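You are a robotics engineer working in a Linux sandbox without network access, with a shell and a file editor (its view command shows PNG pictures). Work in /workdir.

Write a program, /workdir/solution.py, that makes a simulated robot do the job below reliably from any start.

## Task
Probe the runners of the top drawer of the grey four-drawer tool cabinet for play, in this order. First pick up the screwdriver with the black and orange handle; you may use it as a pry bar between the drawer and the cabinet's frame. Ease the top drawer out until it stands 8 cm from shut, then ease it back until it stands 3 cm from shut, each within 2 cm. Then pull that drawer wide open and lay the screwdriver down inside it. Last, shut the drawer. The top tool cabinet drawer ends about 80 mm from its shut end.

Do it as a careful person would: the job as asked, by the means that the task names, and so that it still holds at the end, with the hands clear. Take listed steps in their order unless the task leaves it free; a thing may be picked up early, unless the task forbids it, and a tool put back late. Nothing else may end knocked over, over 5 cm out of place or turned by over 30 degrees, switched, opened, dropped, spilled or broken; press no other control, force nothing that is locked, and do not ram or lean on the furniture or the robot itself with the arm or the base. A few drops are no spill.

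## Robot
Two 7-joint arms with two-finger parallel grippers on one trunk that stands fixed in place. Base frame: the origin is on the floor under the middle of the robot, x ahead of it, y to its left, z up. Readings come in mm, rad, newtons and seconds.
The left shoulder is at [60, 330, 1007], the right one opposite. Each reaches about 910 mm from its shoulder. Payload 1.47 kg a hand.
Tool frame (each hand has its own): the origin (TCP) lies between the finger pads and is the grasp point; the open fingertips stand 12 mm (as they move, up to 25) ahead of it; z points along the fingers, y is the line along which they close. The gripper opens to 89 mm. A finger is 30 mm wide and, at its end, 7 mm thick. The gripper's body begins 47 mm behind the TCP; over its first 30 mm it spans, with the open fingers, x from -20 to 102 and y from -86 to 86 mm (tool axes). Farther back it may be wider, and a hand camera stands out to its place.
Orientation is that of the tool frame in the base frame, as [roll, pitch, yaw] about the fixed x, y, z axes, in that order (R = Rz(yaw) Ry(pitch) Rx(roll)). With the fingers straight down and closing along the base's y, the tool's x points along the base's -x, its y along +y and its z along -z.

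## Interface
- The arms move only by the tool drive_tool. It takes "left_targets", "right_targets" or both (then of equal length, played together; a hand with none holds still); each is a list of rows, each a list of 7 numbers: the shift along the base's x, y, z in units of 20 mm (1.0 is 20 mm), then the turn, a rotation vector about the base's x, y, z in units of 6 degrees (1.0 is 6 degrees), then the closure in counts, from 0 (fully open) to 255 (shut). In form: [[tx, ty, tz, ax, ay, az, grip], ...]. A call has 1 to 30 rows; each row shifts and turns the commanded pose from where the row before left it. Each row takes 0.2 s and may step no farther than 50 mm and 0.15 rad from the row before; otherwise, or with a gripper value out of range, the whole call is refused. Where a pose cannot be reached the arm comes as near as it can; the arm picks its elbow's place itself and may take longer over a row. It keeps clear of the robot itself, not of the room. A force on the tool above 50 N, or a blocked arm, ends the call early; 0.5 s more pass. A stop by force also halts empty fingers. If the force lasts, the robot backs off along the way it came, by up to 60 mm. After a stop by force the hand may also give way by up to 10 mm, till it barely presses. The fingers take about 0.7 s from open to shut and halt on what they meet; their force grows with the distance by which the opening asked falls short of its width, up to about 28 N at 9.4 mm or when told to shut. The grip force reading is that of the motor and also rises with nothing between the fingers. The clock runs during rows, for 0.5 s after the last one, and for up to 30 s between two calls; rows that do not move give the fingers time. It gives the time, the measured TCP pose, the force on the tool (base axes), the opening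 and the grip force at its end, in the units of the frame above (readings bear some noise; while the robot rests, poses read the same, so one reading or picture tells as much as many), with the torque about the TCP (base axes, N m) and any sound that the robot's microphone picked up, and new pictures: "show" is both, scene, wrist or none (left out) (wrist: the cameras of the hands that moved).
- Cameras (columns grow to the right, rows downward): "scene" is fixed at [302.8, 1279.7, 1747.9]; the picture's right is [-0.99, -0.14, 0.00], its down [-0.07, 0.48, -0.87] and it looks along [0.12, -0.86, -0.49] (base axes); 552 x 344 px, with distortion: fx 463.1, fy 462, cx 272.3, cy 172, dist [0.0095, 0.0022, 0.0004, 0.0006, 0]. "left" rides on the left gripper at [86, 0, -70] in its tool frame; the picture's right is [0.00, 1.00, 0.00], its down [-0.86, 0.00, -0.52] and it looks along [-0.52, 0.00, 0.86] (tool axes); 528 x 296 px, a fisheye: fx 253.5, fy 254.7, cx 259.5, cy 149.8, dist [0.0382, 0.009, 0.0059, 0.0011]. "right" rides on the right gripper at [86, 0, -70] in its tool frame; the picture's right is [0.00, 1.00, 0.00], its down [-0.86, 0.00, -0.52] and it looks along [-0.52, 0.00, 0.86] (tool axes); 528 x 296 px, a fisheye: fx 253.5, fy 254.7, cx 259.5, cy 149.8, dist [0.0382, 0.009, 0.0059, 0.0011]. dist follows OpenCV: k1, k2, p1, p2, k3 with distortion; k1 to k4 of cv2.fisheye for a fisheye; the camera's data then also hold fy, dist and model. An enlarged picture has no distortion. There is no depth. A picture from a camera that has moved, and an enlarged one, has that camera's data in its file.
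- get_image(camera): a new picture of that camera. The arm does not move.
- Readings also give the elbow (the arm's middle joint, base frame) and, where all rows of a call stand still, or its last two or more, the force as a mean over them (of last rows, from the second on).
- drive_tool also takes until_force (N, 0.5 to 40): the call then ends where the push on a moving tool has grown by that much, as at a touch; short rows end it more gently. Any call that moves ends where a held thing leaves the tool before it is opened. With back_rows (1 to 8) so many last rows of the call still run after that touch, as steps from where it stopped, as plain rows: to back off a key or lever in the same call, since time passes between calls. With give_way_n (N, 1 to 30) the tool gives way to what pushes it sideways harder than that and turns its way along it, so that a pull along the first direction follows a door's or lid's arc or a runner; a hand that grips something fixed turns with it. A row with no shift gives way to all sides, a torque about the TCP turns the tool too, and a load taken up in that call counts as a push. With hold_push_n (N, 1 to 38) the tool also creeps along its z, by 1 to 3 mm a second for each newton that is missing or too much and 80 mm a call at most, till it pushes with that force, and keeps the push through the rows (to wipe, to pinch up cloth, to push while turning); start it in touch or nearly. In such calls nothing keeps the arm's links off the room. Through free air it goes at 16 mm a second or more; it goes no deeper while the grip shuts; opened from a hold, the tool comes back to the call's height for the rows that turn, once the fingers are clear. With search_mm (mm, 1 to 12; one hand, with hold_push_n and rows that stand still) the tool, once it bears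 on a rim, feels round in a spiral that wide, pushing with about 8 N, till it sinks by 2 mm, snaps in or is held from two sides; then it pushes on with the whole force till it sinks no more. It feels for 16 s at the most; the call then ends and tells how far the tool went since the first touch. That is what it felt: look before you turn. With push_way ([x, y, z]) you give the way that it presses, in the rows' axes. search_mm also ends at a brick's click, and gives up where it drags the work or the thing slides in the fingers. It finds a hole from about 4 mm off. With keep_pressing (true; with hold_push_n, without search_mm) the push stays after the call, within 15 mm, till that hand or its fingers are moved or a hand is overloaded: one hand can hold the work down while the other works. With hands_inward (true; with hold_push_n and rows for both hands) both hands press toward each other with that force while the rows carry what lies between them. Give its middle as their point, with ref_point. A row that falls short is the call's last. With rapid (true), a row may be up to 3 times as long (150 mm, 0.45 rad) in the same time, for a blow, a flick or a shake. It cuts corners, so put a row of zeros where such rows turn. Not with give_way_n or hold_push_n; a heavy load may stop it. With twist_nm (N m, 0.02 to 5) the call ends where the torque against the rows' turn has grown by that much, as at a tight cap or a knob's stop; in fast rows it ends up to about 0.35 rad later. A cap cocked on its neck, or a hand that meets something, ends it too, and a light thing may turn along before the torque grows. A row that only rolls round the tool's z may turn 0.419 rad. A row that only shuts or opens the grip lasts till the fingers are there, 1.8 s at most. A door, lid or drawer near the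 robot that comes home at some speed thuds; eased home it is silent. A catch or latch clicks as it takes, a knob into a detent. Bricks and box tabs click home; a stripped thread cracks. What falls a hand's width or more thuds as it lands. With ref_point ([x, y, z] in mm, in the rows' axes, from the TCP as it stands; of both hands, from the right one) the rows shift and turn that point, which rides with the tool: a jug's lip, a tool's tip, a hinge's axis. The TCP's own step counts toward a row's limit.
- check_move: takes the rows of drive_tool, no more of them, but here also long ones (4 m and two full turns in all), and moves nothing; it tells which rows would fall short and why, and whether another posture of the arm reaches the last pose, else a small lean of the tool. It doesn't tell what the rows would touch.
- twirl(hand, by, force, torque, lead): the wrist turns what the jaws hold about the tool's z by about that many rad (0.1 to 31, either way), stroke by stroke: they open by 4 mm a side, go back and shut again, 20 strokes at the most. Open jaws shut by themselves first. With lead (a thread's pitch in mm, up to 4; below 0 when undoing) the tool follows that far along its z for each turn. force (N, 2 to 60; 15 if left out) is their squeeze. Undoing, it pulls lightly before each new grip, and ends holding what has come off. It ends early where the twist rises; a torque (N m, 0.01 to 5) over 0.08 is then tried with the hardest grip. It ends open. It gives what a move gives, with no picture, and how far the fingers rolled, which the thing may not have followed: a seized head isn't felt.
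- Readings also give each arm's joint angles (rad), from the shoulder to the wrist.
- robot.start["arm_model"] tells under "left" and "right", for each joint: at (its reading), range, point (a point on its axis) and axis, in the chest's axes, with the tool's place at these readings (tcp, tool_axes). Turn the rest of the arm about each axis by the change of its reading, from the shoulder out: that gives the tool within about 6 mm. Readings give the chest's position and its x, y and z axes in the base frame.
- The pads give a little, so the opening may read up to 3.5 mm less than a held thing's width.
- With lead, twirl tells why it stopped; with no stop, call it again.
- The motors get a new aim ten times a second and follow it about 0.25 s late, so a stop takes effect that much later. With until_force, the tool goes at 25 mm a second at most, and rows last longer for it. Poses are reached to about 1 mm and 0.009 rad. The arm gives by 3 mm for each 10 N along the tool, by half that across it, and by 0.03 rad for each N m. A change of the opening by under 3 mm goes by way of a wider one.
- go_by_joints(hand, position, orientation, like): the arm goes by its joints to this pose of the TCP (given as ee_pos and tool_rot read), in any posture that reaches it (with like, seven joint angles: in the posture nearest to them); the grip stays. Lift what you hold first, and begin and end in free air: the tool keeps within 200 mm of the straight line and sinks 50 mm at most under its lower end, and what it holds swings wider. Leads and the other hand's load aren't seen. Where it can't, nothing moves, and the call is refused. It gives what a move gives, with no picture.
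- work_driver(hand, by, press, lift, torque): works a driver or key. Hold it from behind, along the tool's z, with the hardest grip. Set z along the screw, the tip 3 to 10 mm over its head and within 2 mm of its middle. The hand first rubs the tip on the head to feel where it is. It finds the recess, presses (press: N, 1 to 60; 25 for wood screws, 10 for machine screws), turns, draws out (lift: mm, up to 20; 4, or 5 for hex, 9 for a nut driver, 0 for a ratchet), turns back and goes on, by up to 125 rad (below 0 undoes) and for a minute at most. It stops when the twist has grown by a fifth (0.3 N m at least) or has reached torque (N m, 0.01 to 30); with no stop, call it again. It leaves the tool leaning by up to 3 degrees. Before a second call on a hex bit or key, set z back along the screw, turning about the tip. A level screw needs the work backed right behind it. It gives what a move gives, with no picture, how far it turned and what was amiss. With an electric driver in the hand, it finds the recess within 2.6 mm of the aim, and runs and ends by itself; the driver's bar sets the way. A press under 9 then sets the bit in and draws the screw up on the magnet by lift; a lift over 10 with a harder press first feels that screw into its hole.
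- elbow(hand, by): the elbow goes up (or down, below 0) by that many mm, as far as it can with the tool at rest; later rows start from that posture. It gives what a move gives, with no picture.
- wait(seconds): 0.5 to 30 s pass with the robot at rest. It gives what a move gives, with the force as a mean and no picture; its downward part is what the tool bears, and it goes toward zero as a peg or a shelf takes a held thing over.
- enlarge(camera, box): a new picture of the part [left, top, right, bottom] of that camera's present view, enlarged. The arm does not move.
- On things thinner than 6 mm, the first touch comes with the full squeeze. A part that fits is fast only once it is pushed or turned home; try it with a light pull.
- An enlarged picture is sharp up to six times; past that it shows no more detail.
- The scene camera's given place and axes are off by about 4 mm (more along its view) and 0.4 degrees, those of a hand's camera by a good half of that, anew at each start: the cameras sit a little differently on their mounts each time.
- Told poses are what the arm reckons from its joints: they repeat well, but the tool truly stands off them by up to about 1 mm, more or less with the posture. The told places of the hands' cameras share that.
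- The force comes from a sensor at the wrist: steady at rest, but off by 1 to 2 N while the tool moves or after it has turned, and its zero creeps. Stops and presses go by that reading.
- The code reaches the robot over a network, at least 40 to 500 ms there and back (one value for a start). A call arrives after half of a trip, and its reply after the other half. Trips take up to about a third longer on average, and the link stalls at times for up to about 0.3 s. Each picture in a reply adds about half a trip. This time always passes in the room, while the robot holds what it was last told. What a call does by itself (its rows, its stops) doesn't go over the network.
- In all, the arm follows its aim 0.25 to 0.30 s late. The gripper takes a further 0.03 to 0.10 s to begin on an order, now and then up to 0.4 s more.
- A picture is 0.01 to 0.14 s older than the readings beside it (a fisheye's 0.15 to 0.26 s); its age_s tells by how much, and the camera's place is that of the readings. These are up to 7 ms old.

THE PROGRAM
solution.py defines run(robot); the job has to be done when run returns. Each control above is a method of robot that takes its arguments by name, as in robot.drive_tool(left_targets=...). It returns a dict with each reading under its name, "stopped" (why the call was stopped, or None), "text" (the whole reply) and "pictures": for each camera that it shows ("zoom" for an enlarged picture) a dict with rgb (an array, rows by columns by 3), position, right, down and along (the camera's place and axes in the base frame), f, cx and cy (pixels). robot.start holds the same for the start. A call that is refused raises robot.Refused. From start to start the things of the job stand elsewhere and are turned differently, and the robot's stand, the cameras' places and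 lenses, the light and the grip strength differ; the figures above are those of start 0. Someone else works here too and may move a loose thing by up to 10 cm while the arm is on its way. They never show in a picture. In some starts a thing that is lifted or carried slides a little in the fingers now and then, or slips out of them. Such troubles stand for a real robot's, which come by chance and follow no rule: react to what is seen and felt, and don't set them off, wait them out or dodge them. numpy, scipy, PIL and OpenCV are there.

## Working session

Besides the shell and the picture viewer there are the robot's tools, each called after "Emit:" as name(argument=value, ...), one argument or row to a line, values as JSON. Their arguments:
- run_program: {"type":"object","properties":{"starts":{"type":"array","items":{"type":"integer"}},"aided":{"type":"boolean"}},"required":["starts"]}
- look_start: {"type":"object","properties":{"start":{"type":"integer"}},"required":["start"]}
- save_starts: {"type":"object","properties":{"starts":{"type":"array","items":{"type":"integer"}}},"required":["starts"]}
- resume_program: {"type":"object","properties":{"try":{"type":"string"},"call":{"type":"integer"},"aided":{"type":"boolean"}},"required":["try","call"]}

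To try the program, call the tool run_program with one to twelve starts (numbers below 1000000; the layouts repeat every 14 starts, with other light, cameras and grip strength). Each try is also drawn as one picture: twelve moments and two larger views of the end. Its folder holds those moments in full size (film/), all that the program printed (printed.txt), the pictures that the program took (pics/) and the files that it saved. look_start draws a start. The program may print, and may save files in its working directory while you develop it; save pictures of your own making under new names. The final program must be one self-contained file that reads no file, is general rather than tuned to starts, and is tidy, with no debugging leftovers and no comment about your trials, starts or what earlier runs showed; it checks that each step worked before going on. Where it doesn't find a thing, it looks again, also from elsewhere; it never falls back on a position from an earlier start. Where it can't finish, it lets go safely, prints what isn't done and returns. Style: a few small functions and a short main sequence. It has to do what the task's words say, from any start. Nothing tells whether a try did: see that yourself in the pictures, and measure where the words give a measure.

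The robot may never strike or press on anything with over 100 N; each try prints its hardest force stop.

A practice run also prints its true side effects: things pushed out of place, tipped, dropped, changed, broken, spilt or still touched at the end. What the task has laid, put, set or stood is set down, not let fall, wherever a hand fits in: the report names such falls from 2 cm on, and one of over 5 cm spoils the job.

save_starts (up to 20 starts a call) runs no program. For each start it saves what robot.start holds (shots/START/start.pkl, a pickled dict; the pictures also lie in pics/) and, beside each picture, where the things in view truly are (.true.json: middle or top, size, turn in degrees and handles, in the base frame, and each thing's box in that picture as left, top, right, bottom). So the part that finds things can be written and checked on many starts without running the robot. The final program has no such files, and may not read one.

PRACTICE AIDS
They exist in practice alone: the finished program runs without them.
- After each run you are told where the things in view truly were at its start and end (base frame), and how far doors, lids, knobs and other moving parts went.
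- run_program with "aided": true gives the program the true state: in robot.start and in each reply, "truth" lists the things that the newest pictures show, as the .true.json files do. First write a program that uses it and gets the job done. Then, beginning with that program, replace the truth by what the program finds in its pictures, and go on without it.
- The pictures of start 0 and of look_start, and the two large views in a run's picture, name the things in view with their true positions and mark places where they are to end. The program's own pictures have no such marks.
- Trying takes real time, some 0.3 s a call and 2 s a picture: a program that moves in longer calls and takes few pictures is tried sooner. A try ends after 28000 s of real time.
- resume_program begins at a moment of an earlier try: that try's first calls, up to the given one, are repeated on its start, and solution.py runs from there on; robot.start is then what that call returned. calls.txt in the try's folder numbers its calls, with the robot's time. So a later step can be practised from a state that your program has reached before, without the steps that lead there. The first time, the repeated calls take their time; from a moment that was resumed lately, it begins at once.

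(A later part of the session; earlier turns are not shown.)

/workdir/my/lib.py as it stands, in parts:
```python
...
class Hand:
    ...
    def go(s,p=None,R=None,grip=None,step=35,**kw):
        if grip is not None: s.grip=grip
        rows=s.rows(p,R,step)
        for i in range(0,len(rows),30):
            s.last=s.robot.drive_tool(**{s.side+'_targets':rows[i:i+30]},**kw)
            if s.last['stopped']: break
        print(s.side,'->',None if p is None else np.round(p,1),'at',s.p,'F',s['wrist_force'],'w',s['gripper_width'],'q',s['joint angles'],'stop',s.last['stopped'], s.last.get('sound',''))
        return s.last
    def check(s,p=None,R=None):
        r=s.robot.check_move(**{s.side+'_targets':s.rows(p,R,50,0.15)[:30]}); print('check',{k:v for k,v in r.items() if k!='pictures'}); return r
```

View /workdir/runs/003_start11/film.png

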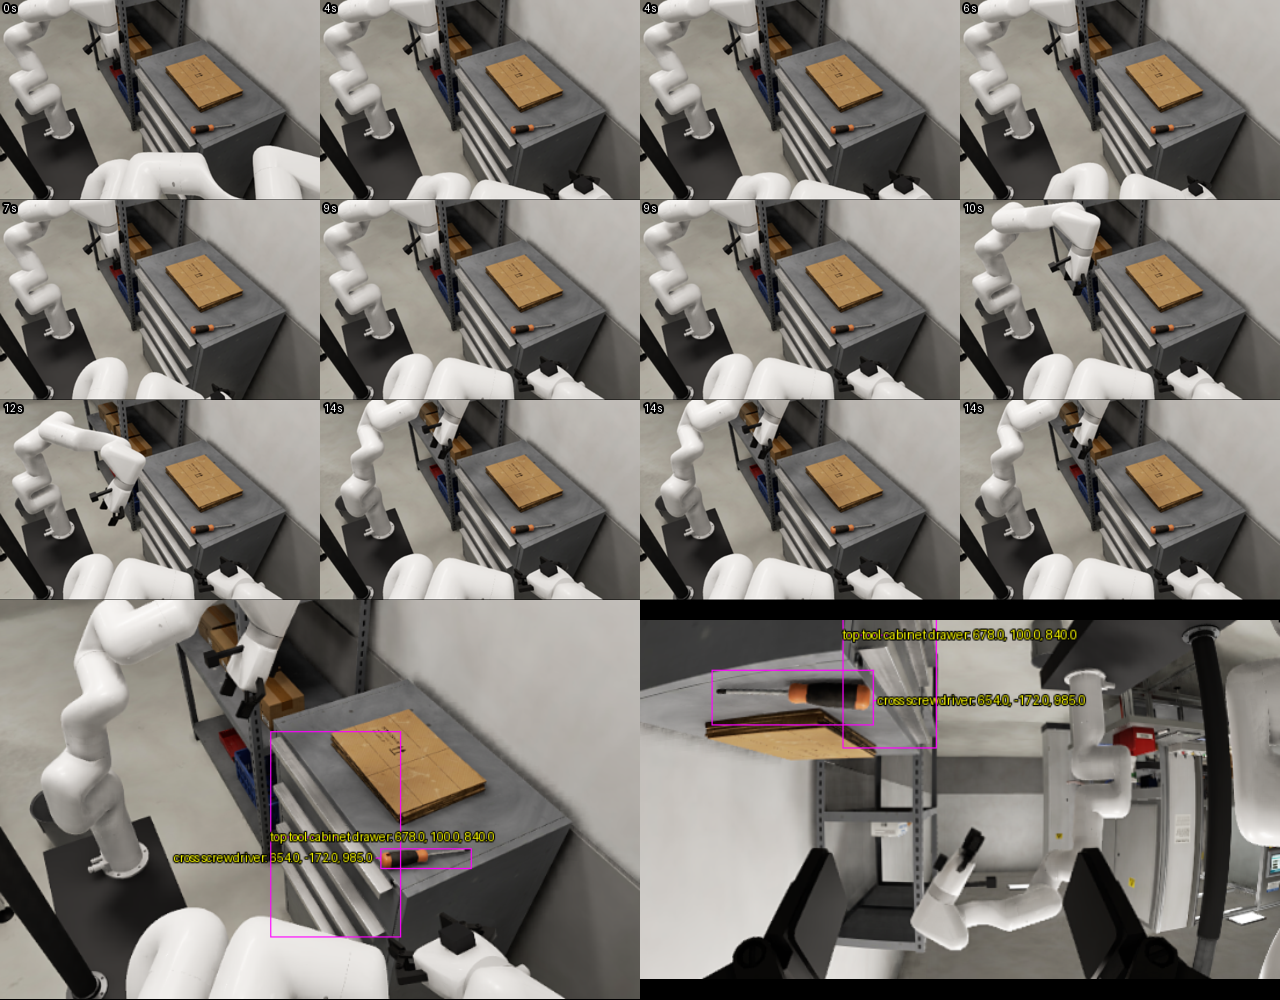

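```bash
cd /workdir && cat > my/mont.py <<'E'
import sys,cv2,numpy as np,os
out=sys.argv[1]; cols=int(sys.argv[2]); fs=sys.argv[3:]
ims=[cv2.imread(f) for f in fs]
h=max(i.shape[0] for i in ims); w=max(i.shape[1] for i in ims)
S=np.zeros((h*((len(ims)+cols-1)//cols),w*cols,3),np.uint8)
for k,(i,f) in enumerate(zip(ims,fs)):
    y,x=k//cols*h,k%cols*w; S[y:y+i.shape[0],x:x+i.shape[1]]=i
    cv2.putText(S,f.replace('runs/','').replace('/pics','')[-40:],(x+4,y+14),0,0.45,(0,0,255),1)
cv2.imwrite(out,S)
E
cd runs/003_start11/pics; python3 /workdir/my/mont.py /workdir/my/m.png 3 006_right.png 007_zoom.png 008_right.png 009_zoom.png 011_left.png 012_left.png 013_left.png 001_zoom.png 002_zoom.png; cat 007_zoom.json 009_zoom.json
```

```text
{"position": [518.5, -503.6, 931.6], "right": [-1.0, 0.0033, 0.0034], "down": [0.0034, -0.0091, 1.0], "along": [0.0033, 1.0, 0.0091], "f": 798.3, "cx": 262.1, "cy": 263.0, "age_s": 0.252}{"position": [448.6, -504.8, 934.3], "right": [-1.0, 0.0033, -0.0007], "down": [-0.0007, 0.0037, 1.0], "along": [0.0033, 1.0, -0.0037], "f": 725.1, "cx": 526.4, "cy": 263.1, "age_s": 0.224}
```

View /workdir/my/m.png

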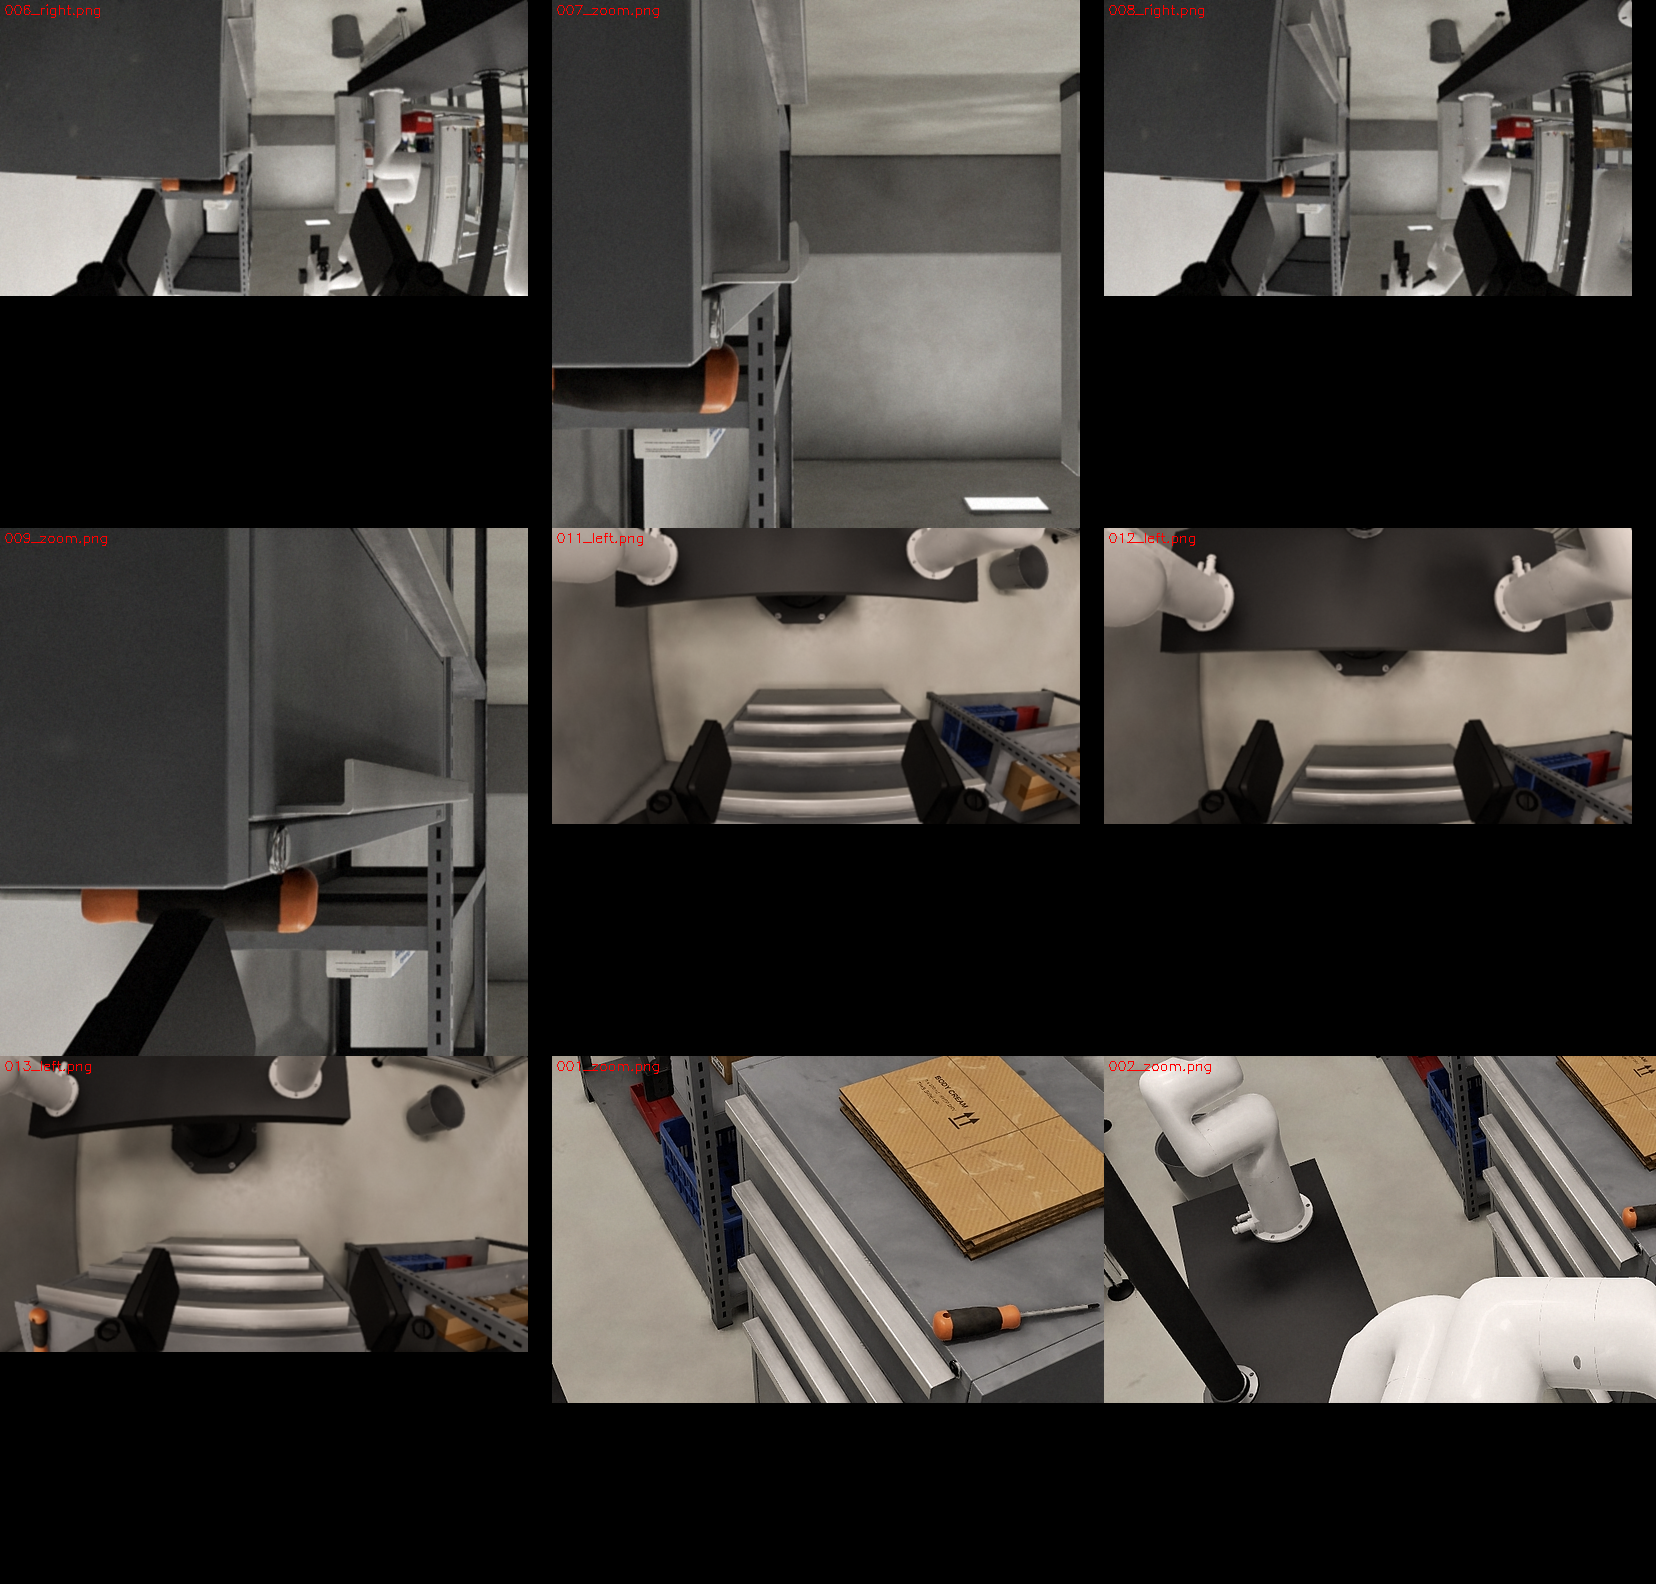

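```bash
cd /workdir && cat > my/cam.py <<'E'
import json,cv2,numpy as np
def load(f):
    f=f.replace('.png','')
    d=json.load(open(f+'.json')); d={k:(np.array(v) if isinstance(v,list) else v) for k,v in d.items()}
    d['rgb']=cv2.imread(f+'.png')[...,::-1].copy(); return d
def axes(p): return np.array([p['right'],p['down'],p['along']])
def KK(p): return np.array([[p['f'],0,p['cx']],[0,p.get('fy',p['f']),p['cy']],[0,0,1.]])
def ray(p,uv):
    uv=np.array(uv,float).reshape(-1,1,2)
    if p.get('model')=='fisheye': n=cv2.fisheye.undistortPoints(uv,KK(p),p['dist'])
    else: n=cv2.undistortPoints(uv,KK(p),p.get('dist',np.zeros(5)))
    n=np.c_[n.reshape(-1,2),np.ones(len(uv))]@axes(p)
    return (n/np.linalg.norm(n,axis=1,keepdims=True)).squeeze()
def tri(*obs):
    A=np.zeros((3,3));b=np.zeros(3)
    for p,uv in obs:
        d=ray(p,uv);M=np.eye(3)-np.outer(d,d);A+=M;b+=M@p['position']
    return np.linalg.solve(A,b)
def onplane(p,uv,ax,v):
    d=ray(p,uv); return p['position']+d*(v-p['position'][ax])/d[ax]
E
python3 -c "
import sys; sys.path.insert(0,'my')
from cam import *
np.set_printoptions(precision=1,suppress=True)
P=lambda n: load('runs/003_start11/pics/'+n)
a,b,c=P('011_left'),P('012_left'),P('013_left')
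print('plat L',tri((a,(426,66)),(b,(462,123)),(c,(350,60))))
print('plat R',tri((a,(64,72)),(b,(57,122)),(c,(29,72))))
print(onplane(b,(260,123),2,740),onplane(a,(260,67),2,740))
z7,z9=P('007_zoom'),P('009_zoom')
print('lip top',tri((z7,(245,281)),(z9,(352,285))))
print('lip bot',tri((z7,(245,222)),(z9,(352,231))))
print('root',tri((z7,(158,281)),(z9,(276,285))))
print('cab corner',tri((z7,(142,366)),(z9,(227,359))))
print('2nd handle far top',onplane(z7,(254,103),1,385),onplane(z9,(484,170),1,385))
print('plat far', onplane(z7,(509,100),1,450),onplane(z7,(509,78),1,450))
"
python3 - <<'E'
import cv2,numpy as np
a=cv2.imread('/workdir/runs/003_start11/pics/006_right.png')[40:260,310:460]
b=cv2.imread('/workdir/runs/003_start11/pics/012_left.png')[0:220,350:528]
c=cv2.imread('/workdir/runs/003_start11/pics/010_right.png')[30:250,220:440]
cv2.imwrite('/workdir/my/m.png',cv2.resize(np.hstack([a,b,c]),None,fx=3,fy=3,interpolation=cv2.INTER_CUBIC))
E
```

```text
plat L [153.7 465.9 733. ]
plat R [ 153.9 -422.3  771. ]
[171.2   1.9 740. ] [171.6  52.  740. ]
lip top [ 526.4 -185.8  942.2]
lip bot [ 526.3 -186.5  918.6]
root [ 561.8 -180.4  942.3]
cab corner [ 559.4 -238.6  968.4]
2nd handle far top [529.8 385.  761.9] [503.7 385.  816.7]
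plat far [226.9 450.  747.1] [226.9 450.  721. ]
```

View /workdir/my/m.png

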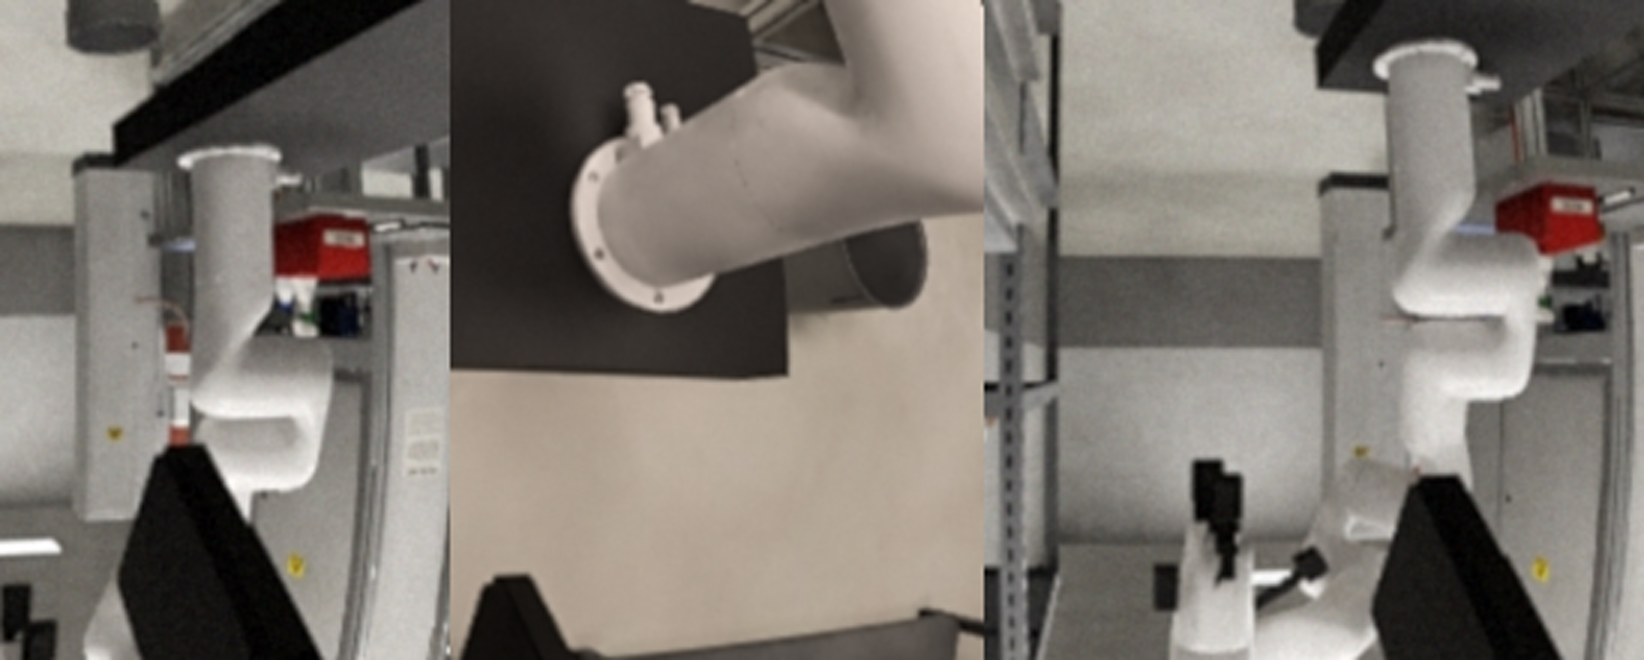

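```bash
cd /workdir && cat > my/kin.py <<'E'
import pickle,numpy as np
from scipy.spatial.transform import Rotation as Rot
np.set_printoptions(precision=2,suppress=True,linewidth=200)
DOWN=np.array([[-1,0,0],[0,1,0],[0,0,-1.]])
def rot(ax,deg): return Rot.from_euler(ax,deg,degrees=True).as_matrix()
S=pickle.load(open('/workdir/shots/0/start.pkl','rb'))
def fk(side,q):
    m=S['arm_model'][side]; R=np.eye(3); t=np.zeros(3); P=[];A=[]
    for i in range(7):
        a=np.array(m['axis'][i]);a/=np.linalg.norm(a); p=np.array(m['point'][i])
        P.append(R@p+t);A.append(R@a)
        Ri=Rot.from_rotvec(a*(q[i]-m['at'][i])).as_matrix()
        t=t+R@(p-Ri@p); R=R@Ri
    c=np.array([0,0,1007.])
    return R@np.array(m['tcp'])+t+c, R@np.array(m['tool_axes']).T, np.array(P)+c, np.array(A)
def ik(side,q,p,R,it=30):
    q=np.array(q,float); rng=np.array(S['arm_model'][side]['range'])
    for _ in range(it):
        p0,R0,P,A=fk(side,q)
        e=np.r_[(p-p0)/300,Rot.from_matrix(R@R0.T).as_rotvec()]
        if np.linalg.norm(e)<1e-4: break
        J=np.vstack([np.cross(A,p0-P).T/300,A.T])
        q=np.clip(q+J.T@np.linalg.solve(J@J.T+1e-3*np.eye(6),e),rng[:,0],rng[:,1])
    return q,np.linalg.norm(e)*300
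def path(side,q,p,R,n=25):
    p0,R0,_,_=fk(side,q); w=Rot.from_matrix(R@R0.T).as_rotvec(); em=0
    for s in np.linspace(0,1,n)[1:]:
        q,e=ik(side,q,p0+s*(np.array(p)-p0),Rot.from_rotvec(s*w).as_matrix()@R0); em=max(em,e)
    return q,em
E
python3 - <<'E'
import sys; sys.path.insert(0,'/workdir/my')
from kin import *
q0=S['left_joint angles']
for roll in (90,-90):
  for psi in (0,-30,-50):
    for y in (0,80):
      R=rot('z',psi)@rot('x',roll)@rot('y',-90)@DOWN
      q,e=path('left',q0,[400,y,1100],R); print(roll,psi,y,'camside',R[:,0],q,round(e,1))
      for x in (480,400,320,230,140):
        q,e=path('left',q,[x,y,930],R); P=fk('left',q)[2]; print('    ',x,q,round(e,1),'elbow',P[3].round(),'wrist',P[5].round(),P[6].round())
E
```

```text
90 0 0 camside [-0.  1. -0.] [ 1.49 -0.28 -0.23  2.52 -1.81  1.38 -2.45] 0.0
     480 [ 1.38  0.29 -0.34  2.42 -2.01  1.28 -1.93] 0.0 elbow [ 102.  205. 1274.] wrist [ 233.   27. 1001.] [330.  -0. 930.]
     400 [ 1.5   0.2  -0.24  2.54 -1.83  1.41 -1.95] 0.0 elbow [  79.  222. 1284.] wrist [ 153.   28. 1001.] [250.  -0. 930.]
     320 [ 1.64  0.16 -0.11  2.59 -1.6   1.54 -1.96] 0.0 elbow [  59.  230. 1288.] wrist [  73.   29. 1000.] [170.  -0. 930.]
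     230 [ 1.79  0.19  0.03  2.55 -1.34  1.67 -1.96] 0.0 elbow [  36.  227. 1285.] wrist [ -17.   29. 1000.] [ 80.  -0. 930.]
     140 [ 1.92  0.27  0.16  2.43 -1.12  1.81 -1.95] 0.0 elbow [   8.  213. 1276.] wrist [-107.   28. 1001.] [-10.  -0. 930.]
90 0 80 camside [-0.  1. -0.] [ 1.46 -0.59 -0.29  2.76 -1.91  1.37 -2.52] 0.0
     480 [ 1.41  0.14 -0.49  2.64 -2.17  1.3  -1.85] 0.0 elbow [  98.  250. 1291.] wrist [ 233.  101. 1003.] [330.  80. 930.]
     400 [ 1.54  0.02 -0.36  2.78 -1.94  1.44 -1.89] 0.0 elbow [  80.  276. 1299.] wrist [ 153.  104. 1002.] [250.  80. 930.]
     320 [ 1.71 -0.03 -0.2   2.85 -1.63  1.56 -1.9 ] 0.0 elbow [  64.  287. 1302.] wrist [  73.  104. 1002.] [170.  80. 930.]
     230 [ 1.9   0.   -0.    2.8  -1.26  1.68 -1.89] 0.0 elbow [  43.  280. 1300.] wrist [ -17.  104. 1002.] [ 80.  80. 930.]
     140 [ 2.06  0.11  0.15  2.66 -0.98  1.8  -1.87] 0.0 elbow [  14.  259. 1293.] wrist [-107.  102. 1003.] [-10.  80. 930.]
90 -30 0 camside [ 0.5   0.87 -0.  ] [ 1.55 -0.68 -0.62  2.72 -2.5   0.89 -2.43] 0.0
     480 [ 1.72  0.21 -0.93  2.62 -2.84  1.14 -1.53] 0.0 elbow [  88.  234. 1287.] wrist [ 265.  120. 1006.] [350.  75. 930.]
     400 [ 1.84 -0.03 -0.87  2.81 -2.67  1.27 -1.74] 0.0 elbow [  92.  294. 1301.] wrist [ 193.  135. 1005.] [270.  75. 930.]
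     320 [ 1.98 -0.16 -0.71  2.95 -2.39  1.41 -1.86] 0.0 elbow [  95.  324. 1303.] wrist [ 117.  142. 1003.] [190.  75. 930.]
     230 [ 2.23 -0.16 -0.49  2.97 -1.93  1.53 -1.89] 0.0 elbow [  81.  316. 1304.] wrist [  28.  144. 1002.] [100.  75. 930.]
     140 [ 2.44 -0.05 -0.29  2.86 -1.52  1.6  -1.89] 0.0 elbow [  42.  295. 1302.] wrist [ -62.  144. 1002.] [ 10.  75. 930.]
90 -30 80 camside [ 0.5   0.87 -0.  ] [ 1.51 -1.16 -0.86  2.9  -2.6   0.83 -2.81] 0.0
     480 [ 1.32 -0.01 -0.77  2.8  -3.05  1.22 -1.59] 25.5 elbow [ 104.  305. 1300.] wrist [ 267.  204. 1006.] [352. 159. 930.]
     400 [ 1.36 -0.25 -0.68  3.02 -2.96  1.28 -1.78] 0.0 elbow [  85.  370. 1301.] wrist [ 194.  217. 1004.] [270. 155. 930.]
     320 [ 1.41 -0.46 -0.4   3.16 -2.6   1.35 -1.9 ] 29.8 elbow [  67.  417. 1291.] wrist [ 127.  214. 1012.] [201. 142. 944.]
     230 [ 1.18 -0.68  0.83  3.16 -1.59  1.05 -1.91] 55.9 elbow [ -35.  461. 1257.] wrist [  12.  206. 1021.] [ 79. 127. 953.]
     140 [ 1.42 -0.5   1.1   3.09 -1.07  1.29 -2.02] 2.0 elbow [  -4.  441. 1276.] wrist [-57. 232. 999.] [ 10. 155. 930.]
90 -50 0 camside [ 0.77  0.64 -0.  ] [ 1.83 -1.1  -1.11  2.66 -2.89  0.55 -2.72] 0.0
     480 [ 2.05 -1.75 -1.77  2.46 -3.05  0.53 -3.05] 132.2 elbow [239. 560. 944.] wrist [374. 236. 929.] [381. 114. 937.]
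     400 [ 1.96 -1.68 -1.86  2.74 -3.05  0.71 -3.05] 144.9 elbow [216. 579. 960.] wrist [289. 237. 934.] [294. 114. 930.]
     320 [ 1.21 -0.23 -0.31  3.03 -3.05  1.24 -1.65] 127.0 elbow [  69.  351. 1304.] wrist [ 166.  193. 1006.] [226. 117. 930.]
     230 [ 1.48 -0.38 -0.1   3.16 -2.6   1.28 -1.78] 2.4 elbow [  60.  389. 1299.] wrist [  84.  198. 1005.] [134. 113. 931.]
     140 [ 1.79 -0.33  0.26  3.13 -1.94  1.37 -1.85] 7.6 elbow [  57.  379. 1301.] wrist [  -3.  202. 1003.] [ 44. 115. 930.]
90 -50 80 camside [ 0.77  0.64 -0.  ] [ 1.58 -1.38 -1.18  2.73 -2.79  0.33 -3.05] 2.4
     480 [ 1.78 -1.77 -1.79  2.49 -3.05  0.28 -3.05] 140.4 elbow [169. 599. 939.] wrist [378. 317. 924.] [386. 196. 944.]
     400 [ 1.58 -1.73 -1.91  2.77 -3.05  0.37 -3.05] 163.9 elbow [113. 616. 942.] wrist [295. 316. 924.] [304. 195. 944.]
     320 [ 1.37 -1.65 -2.09  3.03 -3.05  0.42 -3.05] 208.7 elbow [ 46. 623. 957.] wrist [212. 315. 927.] [223. 194. 948.]
     230 [ 0.94 -1.57 -2.65  3.15 -3.05  0.09 -3.05] 379.2 elbow [-93. 581. 960.] wrist [138. 324. 896.] [176. 226. 960.]
     140 [-2.85 -2.02 -2.58  3.05 -1.82 -1.66 -1.19] 469.4 elbow [286. 234. 839.] wrist [-57. 275. 904.] [ 28. 190. 932.]
-90 0 0 camside [-0. -1. -0.] [-0.31 -1.11  1.15  2.54 -1.18  0.29  0.61] 0.0
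     480 [-0.78 -1.68  1.55  2.39 -1.28 -0.1   1.34] 0.0 elbow [-110.   87.  976.] wrist [ 233.   18. 1004.] [330.   0. 930.]
     400 [-0.48 -1.35  1.64  2.56 -1.14  0.25  1.09] 0.0 elbow [-170.  152. 1068.] wrist [153.  35. 997.] [250.   0. 930.]
     320 [-0.18 -1.14  1.68  2.65 -0.95  0.55  0.91] 0.0 elbow [-195.  230. 1123.] wrist [ 73.  47. 990.] [170.   0. 930.]
     230 [ 0.09 -1.    1.74  2.64 -0.75  0.87  0.79] 0.0 elbow [-195.  301. 1158.] wrist [-17.  54. 984.] [ 80.   0. 930.]
     140 [ 0.25 -0.93  1.82  2.52 -0.58  1.15  0.72] 0.0 elbow [-188.  341. 1171.] wrist [-107.   57.  980.] [-10.   0. 930.]
-90 0 80 camside [-0. -1. -0.] [-0.36 -1.43  1.02  2.82 -0.91 -0.09  0.36] 0.0
     480 [-0.74 -1.92  1.65  2.72 -0.51 -0.41  0.77] 0.0 elbow [-108.  107.  903.] wrist [233. 135. 983.] [330.  80. 930.]
     400 [-0.35 -1.69  1.69  2.88 -0.61 -0.12  0.76] 0.0 elbow [-194.  181.  965.] wrist [153. 135. 983.] [250.  80. 930.]
     320 [ 0.06 -1.39  1.69  2.96 -0.59  0.32  0.7 ] 0.0 elbow [-232.  295. 1054.] wrist [ 73. 138. 979.] [170.  80. 930.]
     230 [ 0.44 -1.16  1.7   2.92 -0.44  0.79  0.62] 0.0 elbow [-207.  399. 1118.] wrist [-17. 142. 974.] [ 80.  80. 930.]
     140 [ 0.63 -1.07  1.74  2.76 -0.32  1.14  0.58] 0.0 elbow [-181.  442. 1140.] wrist [-107.  143.  972.] [-10.  80. 930.]
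-90 -30 0 camside [-0.5  -0.87 -0.  ] [-0.46 -0.67  1.32  2.84  0.27 -0.93 -1.07] 0.0
     480 [-1.42 -1.1   2.15  2.56  0.39 -1.36 -0.73] 0.0 elbow [  63.   52. 1114.] wrist [295. 173. 879.] [350.  75. 930.]
     400 [-1.19 -1.01  2.24  2.74  0.6  -1.36 -0.79] 0.0 elbow [  -1.   68. 1135.] wrist [213. 170. 876.] [270.  75. 930.]
     320 [-0.93 -0.91  2.38  2.85  0.93 -1.3  -0.9 ] 0.0 elbow [ -63.  104. 1158.] wrist [130. 164. 870.] [190.  75. 930.]
     230 [-0.7  -0.78  2.6   2.82  1.38 -1.25 -1.14] 0.0 elbow [-105.  156. 1184.] wrist [ 32. 151. 861.] [100.  75. 930.]
     140 [-0.58 -0.71  2.79  2.67  1.73 -1.31 -1.41] 0.0 elbow [-122.  191. 1197.] wrist [-68. 134. 855.] [ 10.  75. 930.]
-90 -30 80 camside [-0.5  -0.87 -0.  ] [-0.04 -0.43  0.75  3.02  0.15 -1.09 -1.35] 0.0
     480 [-0.17  0.87  0.74  2.65 -0.14 -1.66 -2.13] 22.5 elbow [ 311.  336. 1167.] wrist [246. 168. 866.] [352. 151. 925.]
     400 [-0.51  1.65  1.21  2.86 -0.36 -1.66 -3.05] 74.7 elbow [337. 430. 966.] wrist [144. 139. 929.] [267. 134. 930.]
     320 [-0.03  1.79  1.28  3.16 -0.38 -1.66 -3.05] 382.6 elbow [344. 289. 929.] wrist [  7. 209. 984.] [ 92. 121. 973.]
     230 [ 3.05 -2.02 -3.05 -0.05 -3.05 -1.66 -3.05] 1093.8 elbow [300. 346. 831.] wrist [643. 385. 769.] [533. 359. 720.]
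     140 [ 3.05 -2.02 -3.05 -0.05 -3.05 -1.66 -3.05] 1030.0 elbow [300. 346. 831.] wrist [643. 385. 769.] [533. 359. 720.]
-90 -50 0 camside [-0.77 -0.64 -0.  ] [ 1.36 -0.15 -0.7   2.83 -0.22 -1.14 -1.57] 0.0
     480 [ 0.92  0.77 -0.46  2.45 -0.27 -1.66 -1.28] 8.1 elbow [ 222.  154. 1185.] wrist [338. 203. 857.] [385. 114. 928.]
     400 [ 0.07  0.78  0.6   2.71 -0.32 -1.66 -2.04] 8.9 elbow [ 295.  283. 1184.] wrist [215. 167. 862.] [304. 113. 929.]
     320 [-0.34  1.6   1.17  2.9  -0.39 -1.66 -3.05] 18.8 elbow [352. 382. 979.] wrist [103. 140. 925.] [222. 109. 930.]
     230 [ 0.16  1.76  1.24  3.07 -0.39 -1.66 -3.05] 289.0 elbow [333. 234. 936.] wrist [-15. 195. 966.] [ 60.  98. 956.]
     140 [-2.34  1.78 -1.49  3.1  -1.34 -0.21  1.43] 406.9 elbow [-177.  499.  943.] wrist [ -10.  196. 1005.] [ 44. 115. 930.]
-90 -50 80 camside [-0.77 -0.64 -0.  ] [ 1.47 -0.6  -1.06  3.   -0.4  -0.95 -1.88] 0.0
     480 [ 2.45 -1.   -2.26  2.67 -0.74 -1.22 -2.26] 0.0 elbow [ 290.  467. 1137.] wrist [284. 238. 871.] [384. 195. 930.]
     400 [ 2.52 -1.01 -2.28  2.9  -0.67 -1.44 -2.43] 0.0 elbow [ 300.  453. 1133.] wrist [197. 232. 881.] [304. 195. 930.]
     320 [ 2.58 -1.3  -2.24  3.09 -0.63 -1.66 -2.84] 0.1 elbow [ 328.  451. 1055.] wrist [106. 222. 907.] [224. 195. 930.]
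     230 [ 3.05 -1.8  -2.13  3.16 -0.63 -1.66 -3.05] 235.9 elbow [342. 310. 914.] wrist [  5. 220. 954.] [ 95. 136. 940.]
     140 [ 3.05 -2.02 -1.94  3.16 -0.75 -1.66 -3.05] 274.0 elbow [318. 303. 862.] wrist [  5. 209. 989.] [101. 132. 982.]
```

```bash
cd /workdir && cat my/lib.py > solution.py; cat >> solution.py <<'E'
def tr(r,name): return [t for t in r['truth'] if name in t['name']][0]
def run(robot):
    np.set_printoptions(precision=2,suppress=True,linewidth=200)
    L=Hand(robot,'left'); Rr=Hand(robot,'right')
    hx,hy,hz=tr(robot.start,'drawer')['handles'][0]; hx-=2; hz=930; y=-10
    R=rot('z',-15)@rot('x',90)@rot('y',-90)@DOWN
    def now(): print('   drawer',tr(robot.get_image(camera='scene'),'drawer')['now'])
    L.go([hx-80,y,1080],R)
    L.go([hx-60,y,hz],R,grip=80,show='both')
    L.go([hx-5,y,hz],R)
    print(L.go([hx+25,y,hz],R,step=1.5,until_force=3,show='both')['text'])
    now()
    L.go(L.p-[8,0,0],R)
    L.go(grip=255,show='both')
    print(L.last['text'])
    x0=L.p[0]
    for d in (3,6,10,20,40,80):
        L.go([x0-d,y,hz],R,step=8); now()
    L.go([x0-30,y,hz],R,step=8); now()
    L.go(grip=80); now()
    L.go(L.p+[30,0,0],R,step=1.5,until_force=3); now()
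    L.go(L.p-[8,0,0],R)
    L.go(grip=255)
    L.check([x0-345,y,hz],R)
    for d in (150,250,300,340):
        L.go([x0-d,y,hz],R,step=15,show='both'); now()
    Rr.go([330,-50,1150],rot('z',90)@DOWN,show='both')
    Rr.go([380,0,1100],DOWN,show='both')
    Rr.go([330,-50,1200],rot('y',30)@DOWN,show='both')
    Rr.go([500,-300,1200],DOWN)
    for d in (200,40,20,10,5,0,-3):
        L.go([x0-d,y,hz],R,step=15); now()
    print(L.last['text'])
    L.go(grip=0); now()
    L.go([hx-60,y,hz],R)
E
```

```text
(no output)
```

Emit:
run_program(
  starts=[0],
  aided=true,
)

```text
start 0: the program ran to its end; ended at 63 s after 57 calls; force stops 1, the hardest at 50 N; side effects: none; picture: runs/004_start0/film.png
truly, at the start (base frame, mm): cross screwdriver middle [773.0, -82.0, 985.0], turned -164.0 degrees; top tool cabinet drawer middle [628.0, 200.0, 840.0], slid to 0.0 (shut 0.0, open 375.0)
truly, at the end (base frame, mm): cross screwdriver middle [773.0, -82.0, 985.0], turned -164.0 degrees; top tool cabinet drawer middle [628.0, 200.0, 840.0], slid to 0.1 (shut 0.0, open 375.0); flat carton blank middle [730.0, 200.0, 973.0], turned -89.0 degrees; flat carton blank middle [730.0, 204.0, 985.0], turned -90.0 degrees; flat carton blank middle [733.0, 202.0, 979.0], turned -92.0 degrees; flat carton blank middle [730.0, 208.0, 997.0], turned -91.0 degrees; flat carton blank middle [733.0, 206.0, 991.0], turned -88.0 degrees; second tool cabinet drawer middle [628.0, 200.0, 661.0], slid to 0.0 (shut 0.0, open 375.0)
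truly, parts that move: top tool cabinet drawer slides from 0 (shut) to 375 (open) mm: 0 at the start, 0 to 275.4 on the way, 0.1 at the end; second tool cabinet drawer slides from 0 (shut) to 375 (open) mm: 0 at the start, 0 to 0 on the way, 0 at the end
9 1100.8] F [0.3 0.  0. ] w 88.7 q [-1.43 -1.36  0.81  1.59  1.26  2.3   3.06] stop None 
right -> [ 330  -50 1200] at [ 346.1  -34.7 1168.3] F [ 0.1 -0.1 -0.1] w 88.7 q [-1.7  -1.1   0.87  1.2   1.23  2.71  3.06] stop None 
right -> [ 500 -300 1200] at [ 500.2 -299.6 1199.4] F [0.2 0.2 0.2] w 88.7 q [-2.11 -0.97  0.93  1.29  1.02  2.26  2.48] stop None 
left -> [278.2 -10.  930. ] at [275.3  -9.4 932.2] F [-4.9  8.7 11.3] w 23.9 q [ 0.04  0.92  1.51  2.84 -2.28  2.29 -2.24] stop None 
   drawer 192.0
left -> [438.2 -10.  930. ] at [439.5  -9.6 932.2] F [-4.2 11.1 14.7] w 23.9 q [-0.42  0.77  1.38  2.69 -2.69  1.74 -2.35] stop None 
   drawer 27.8
left -> [458.2 -10.  930. ] at [461.7  -9.5 932.1] F [-1.  11.7 17.6] w 23.9 q [-0.43  0.76  1.34  2.64 -2.73  1.69 -2.35] stop None 
   drawer 5.7
left -> [468.2 -10.  930. ] at [467.7  -9.5 932. ] F [-2.  11.7 20.6] w 23.9 q [-0.43  0.77  1.33  2.62 -2.74  1.68 -2.36] stop None 
   drawer -0.0
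left -> [473.2 -10.  930. ] at [467.7  -9.6 931.9] F [-13.9  18.9  27.2] w 23.9 q [-0.43  0.77  1.33  2.62 -2.74  1.68 -2.35] stop None 
   drawer -0.0
left -> [478.2 -10.  930. ] at [472.9 -14.6 932.2] F [-19.1  14.9  29.4] w 23.6 q [-0.43  0.76  1.32  2.61 -2.76  1.63 -2.35] stop None 
   drawer -0.0
left -> [481.2 -10.  930. ] at [475.6 -15.7 931.9] F [-25.2   8.7  31.6] w 23.6 q [-0.43  0.78  1.32  2.6  -2.78  1.63 -2.36] stop None 
   drawer -0.0
clock: 59.9
left_ee_pos: [475.6, -15.7, 931.9]
left_tool_rot: [1.563, 0.001, 1.292]
left_wrist_force: [-25.2, 8.7, 31.6]
left_ft_torque: [0.13, -1.15, 0.1]
left_gripper_width: 23.6
left_grasp_force: 28.3
left_joint angles: [-0.435, 0.775, 1.316, 2.599, -2.78, 1.63, -2.36]
left_elbow: [276.1, 373.9, 1206.9]
right_ee_pos: [498.6, -299.7, 1200.3]
right_tool_rot: [-3.14, 0.002, 3.14]
right_wrist_force: [-0.1, -0.2, 0.1]
right_ft_torque: [0.02, -0.04, 0.0]
right_gripper_width: 88.7
right_grasp_force: 0.0
right_joint angles: [-2.107, -0.976, 0.922, 1.292, 1.025, 2.258, 2.48]
right_elbow: [210.8, -157.9, 1198.0]
left joints allow a turn about the tool's z of: [1.047, -5.76]
chest position: [-0.9, 0.1, 1007.2]
chest axes: [[1.0, 0.0, 0.0012], [0.0, 1.0, -0.0002], [-0.0012, 0.0002, 1.0]]
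stops so far: 1, the hardest at 50 N
left -> None at [489.2  -9.1 915.4] F [-0.2 -0.1  0. ] w 88.4 q [-0.45  0.79  1.29  2.57 -2.77  1.57 -2.36] stop None 
   drawer 0.1
left -> [416. -10. 930.] at [415.2  -9.2 930.2] F [-0.2  0.1  0. ] w 88.4 q [-0.39  0.78  1.41  2.73 -2.65  1.81 -2.35] stop None
```

```bash
cd /workdir && grep -v -E '^(right_|chest|left_e|left_j|left_t)' runs/004_start0/printed.txt | cut -c1-420 | head -90; ls runs/004_start0/pics/*.png | tr '\n' ' '
```

```text
left -> [ 396.  -10. 1080.] at [ 396.4  -10.2 1079.8] F [ 0.5 -0.1 -0.5] w 88.7 q [ 1.45 -0.4  -0.31  2.66 -2.11  1.15 -2.36] stop None 
left -> [416. -10. 930.] at [416.  -10.1 930.4] F [ 0.1 -0.6 -0.4] w 60.8 q [ 1.42  0.12 -0.29  2.65 -2.23  1.3  -1.85] stop None 
left -> [471. -10. 930.] at [471.8 -10.7 930. ] F [-0.1 -0.4 -0.2] w 60.8 q [ 1.41  0.2  -0.44  2.54 -2.37  1.2  -1.8 ] stop None 
left -> [501. -10. 930.] at [486.1  -9.9 930. ] F [-0.3 -0.1  0. ] w 60.8 q [ 1.38  0.22 -0.46  2.51 -2.41  1.18 -1.77] stop stopped in row 12 (left hand): the force on the tool changed by as much as was asked; the commanded pose now lies on the row's line, as far along as the tool got 
clock: 10.2
left_wrist_force: [-0.3, -0.1, 0.0]
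left_ft_torque: [0.0, -0.02, 0.0]
left_gripper_width: 60.8
left_grasp_force: 0.1
left joints allow a turn about the tool's z of: [1.222, -4.887]
stopped in row 12 (left hand): the force on the tool changed by as much as was asked; the commanded pose now lies on the row's line, as far along as the tool got
   drawer 0.0
left -> [478.1  -9.9 930. ] at [477.7 -10.3 930.4] F [0.2 0.2 0. ] w 60.8 q [ 1.4   0.21 -0.45  2.53 -2.38  1.19 -1.79] stop None 
left -> None at [478.2 -10.1 932.3] F [-1.4  1.5  3.5] w 23.6 q [ 1.4   0.21 -0.45  2.52 -2.38  1.2  -1.79] stop None 
clock: 12.5
left_wrist_force: [-1.4, 1.5, 3.5]
left_mean force: [-0.63, 0.71, 2.01]
left_ft_torque: [0.1, -0.41, -0.13]
left_gripper_width: 23.6
left_grasp_force: 28.0
left joints allow a turn about the tool's z of: [1.222, -4.887]
left -> [475.2 -10.  930. ] at [478.2 -10.1 932.3] F [ 4.2 -1.2  4.2] w 23.6 q [ 1.4   0.21 -0.44  2.53 -2.38  1.21 -1.79] stop None 
   drawer 0.1
left -> [472.2 -10.  930. ] at [476.7 -10.1 932.5] F [10.  -1.8  7.3] w 23.6 q [ 1.4   0.21 -0.44  2.53 -2.38  1.21 -1.79] stop None 
   drawer 1.4
left -> [468.2 -10.  930. ] at [468.9 -10.2 932.2] F [11.  -1.6 10.9] w 23.6 q [ 1.41  0.2  -0.43  2.54 -2.35  1.22 -1.8 ] stop None 
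   drawer 9.2
left -> [458.2 -10.  930. ] at [457.4 -10.  932.3] F [ 5.8  1.3 18.1] w 23.6 q [ 1.42  0.17 -0.42  2.57 -2.33  1.23 -1.81] stop None 
   drawer 20.6
left -> [438.2 -10.  930. ] at [439.1 -10.2 932.2] F [ 6.9  2.  21.6] w 23.6 q [ 1.44  0.15 -0.39  2.61 -2.29  1.26 -1.82] stop None 
   drawer 38.9
left -> [398.2 -10.  930. ] at [398.9 -10.2 932.4] F [ 7.5  5.7 31.1] w 23.6 q [ 1.5   0.1  -0.32  2.67 -2.18  1.33 -1.85] stop None 
   drawer 79.0
left -> [448.2 -10.  930. ] at [441.4 -10.1 932.2] F [-8.7 10.5 35. ] w 23.6 q [ 1.42  0.15 -0.37  2.6  -2.31  1.26 -1.82] stop None 
   drawer 36.3
left -> None at [440.1  -9.1 914.7] F [0.8 0.1 3.2] w 61.2 q [ 1.41  0.15 -0.38  2.6  -2.33  1.2  -1.82] stop None 
   drawer 36.4
left -> [470.1  -9.1 914.7] at [441.3  -9.4 915. ] F [ 0.6 -0.1  1.6] w 60.8 q [ 1.4   0.16 -0.38  2.6  -2.33  1.21 -1.81] stop stopped in row 3 (left hand): the force on the tool changed by as much as was asked; the commanded pose now lies on the row's line, as far along as the tool got 
   drawer 36.4
left -> [433.3  -9.4 915. ] at [432.8  -9.3 914.2] F [-0.2  0.1 -0.2] w 60.5 q [ 1.43  0.2  -0.35  2.61 -2.28  1.29 -1.78] stop None 
left -> None at [435.   -9.6 931.6] F [-6.4 10.2 35.8] w 23.9 q [ 1.43  0.17 -0.36  2.61 -2.27  1.31 -1.81] stop None 
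check {'stopped': None, 'text': "left hand would fall short: row 6, 7 (row 6: the arm would meet the robot's body; short by 11.0 mm and 0.0 rad; no clear posture reaches the last pose from here; it does with the tool turned by [-0.052, -0.175, -0.192] rad about the base axes)", 'left hand would fall short': "row 6, 7 (row 6: the arm would meet the robot's body; short by 11.0 mm and 0.0 rad; no clear posture reaches t
left -> [328.2 -10.  930. ] at [333.5  -9.9 931.8] F [ 7.  11.3 46.4] w 23.9 q [ 1.58  0.07 -0.16  2.73 -1.94  1.45 -1.89] stop None 
   drawer 133.5
left -> [228.2 -10.  930. ] at [314.5  -9.8 932.2] F [0.7 1.6 1.8] w 23.6 q [ 1.61  0.06 -0.11  2.74 -1.88  1.47 -1.9 ] stop stopped in row 3 (left hand): the force on the tool passed its limit at 50 N (the readings are from after the stop); the commanded pose is now the measured one 
   drawer 152.6
left -> [178.2 -10.  930. ] at [207.3 -10.  931.8] F [ 4.1 -1.   4.2] w 23.6 q [ 1.78  0.08  0.12  2.7  -1.5   1.62 -1.93] stop None 
   drawer 259.6
left -> [138.2 -10.  930. ] at [191.9  -9.5 932. ] F [3.1 0.8 3.8] w 23.6 q [ 0.46  1.12  1.5   2.72 -2.    2.65 -2.07] stop None 
   drawer 275.0
right -> [ 330  -50 1150] at [ 329.5  -49.4 1150.1] F [-0.1  0.1 -0.9] w 88.7 q [-0.36 -0.47  0.85  1.77  0.35  1.69  2.04] stop None 
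right -> [ 380    0 1100] at [ 379.3   -0.9 1100.8] F [0.3 0.  0. ] w 88.7 q [-1.43 -1.36  0.81  1.59  1.26  2.3   3.06] stop None 
right -> [ 330  -50 1200] at [ 346.1  -34.7 1168.3] F [ 0.1 -0.1 -0.1] w 88.7 q [-1.7  -1.1   0.87  1.2   1.23  2.71  3.06] stop None 
right -> [ 500 -300 1200] at [ 500.2 -299.6 1199.4] F [0.2 0.2 0.2] w 88.7 q [-2.11 -0.97  0.93  1.29  1.02  2.26  2.48] stop None 
left -> [278.2 -10.  930. ] at [275.3  -9.4 932.2] F [-4.9  8.7 11.3] w 23.9 q [ 0.04  0.92  1.51  2.84 -2.28  2.29 -2.24] stop None 
   drawer 192.0
left -> [438.2 -10.  930. ] at [439.5  -9.6 932.2] F [-4.2 11.1 14.7] w 23.9 q [-0.42  0.77  1.38  2.69 -2.69  1.74 -2.35] stop None 
   drawer 27.8
left -> [458.2 -10.  930. ] at [461.7  -9.5 932.1] F [-1.  11.7 17.6] w 23.9 q [-0.43  0.76  1.34  2.64 -2.73  1.69 -2.35] stop None 
   drawer 5.7
left -> [468.2 -10.  930. ] at [467.7  -9.5 932. ] F [-2.  11.7 20.6] w 23.9 q [-0.43  0.77  1.33  2.62 -2.74  1.68 -2.36] stop None 
   drawer -0.0
left -> [473.2 -10.  930. ] at [467.7  -9.6 931.9] F [-13.9  18.9  27.2] w 23.9 q [-0.43  0.77  1.33  2.62 -2.74  1.68 -2.35] stop None 
   drawer -0.0
left -> [478.2 -10.  930. ] at [472.9 -14.6 932.2] F [-19.1  14.9  29.4] w 23.6 q [-0.43  0.76  1.32  2.61 -2.76  1.63 -2.35] stop None 
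   drawer -0.0
left -> [481.2 -10.  930. ] at [475.6 -15.7 931.9] F [-25.2   8.7  31.6] w 23.6 q [-0.43  0.78  1.32  2.6  -2.78  1.63 -2.36] stop None 
   drawer -0.0
clock: 59.9
left_wrist_force: [-25.2, 8.7, 31.6]
left_ft_torque: [0.13, -1.15, 0.1]
left_gripper_width: 23.6
left_grasp_force: 28.3
left joints allow a turn about the tool's z of: [1.047, -5.76]
stops so far: 1, the hardest at 50 N
left -> None at [489.2  -9.1 915.4] F [-0.2 -0.1  0. ] w 88.4 q [-0.45  0.79  1.29  2.57 -2.77  1.57 -2.36] stop None 
   drawer 0.1
left -> [416. -10. 930.] at [415.2  -9.2 930.2] F [-0.2  0.1  0. ] w 88.4 q [-0.39  0.78  1.41  2.73 -2.65  1.81 -2.35] stop None 
runs/004_start0/pics/000_left.png runs/004_start0/pics/000_right.png runs/004_start0/pics/000_scene.png runs/004_start0/pics/002_left.png runs/004_start0/pics/002_scene.png runs/004_start0/pics/004_left.png runs/004_start0/pics/004_scene.png runs/004_start0/pics/005_scene.png runs/004_start0/pics/007_left.png runs/004_start0/pics/007_scene.png runs/004_start0/pics/009_scene.png runs/004_start0/pics/011_scene.png runs/004_start0/pics/013_scene.png runs/004_start0/pics/015_scene.png runs/004_start0/pics/017_scene.png runs/004_start0/pics/019_scene.png runs/004_start0/pics/021_scene.png runs/004_start0/pics/023_scene.png runs/004_start0/pics/025_scene.png runs/004_start0/pics/029_left.png runs/004_start0/pics/029_scene.png runs/004_start0/pics/030_scene.png runs/004_start0/pics/031_left.png runs/004_start0/pics/031_scene.png runs/004_start0/pics/032_scene.png runs/004_start0/pics/033_left.png runs/004_start0/pics/033_scene.png runs/004_start0/pics/034_scene.png runs/004_start0/pics/035_left.png runs/004_start0/pics/035_scene.png runs/004_start0/pics/036_scene.png runs/004_start0/pics/037_right.png runs/004_start0/pics/037_scene.png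 runs/004_start0/pics/038_right.png runs/004_start0/pics/038_scene.png runs/004_start0/pics/039_right.png runs/004_start0/pics/039_scene.png runs/004_start0/pics/042_scene.png runs/004_start0/pics/044_scene.png runs/004_start0/pics/046_scene.png runs/004_start0/pics/048_scene.png runs/004_start0/pics/050_scene.png runs/004_start0/pics/052_scene.png runs/004_start0/pics/054_scene.png runs/004_start0/pics/056_scene.png 
```

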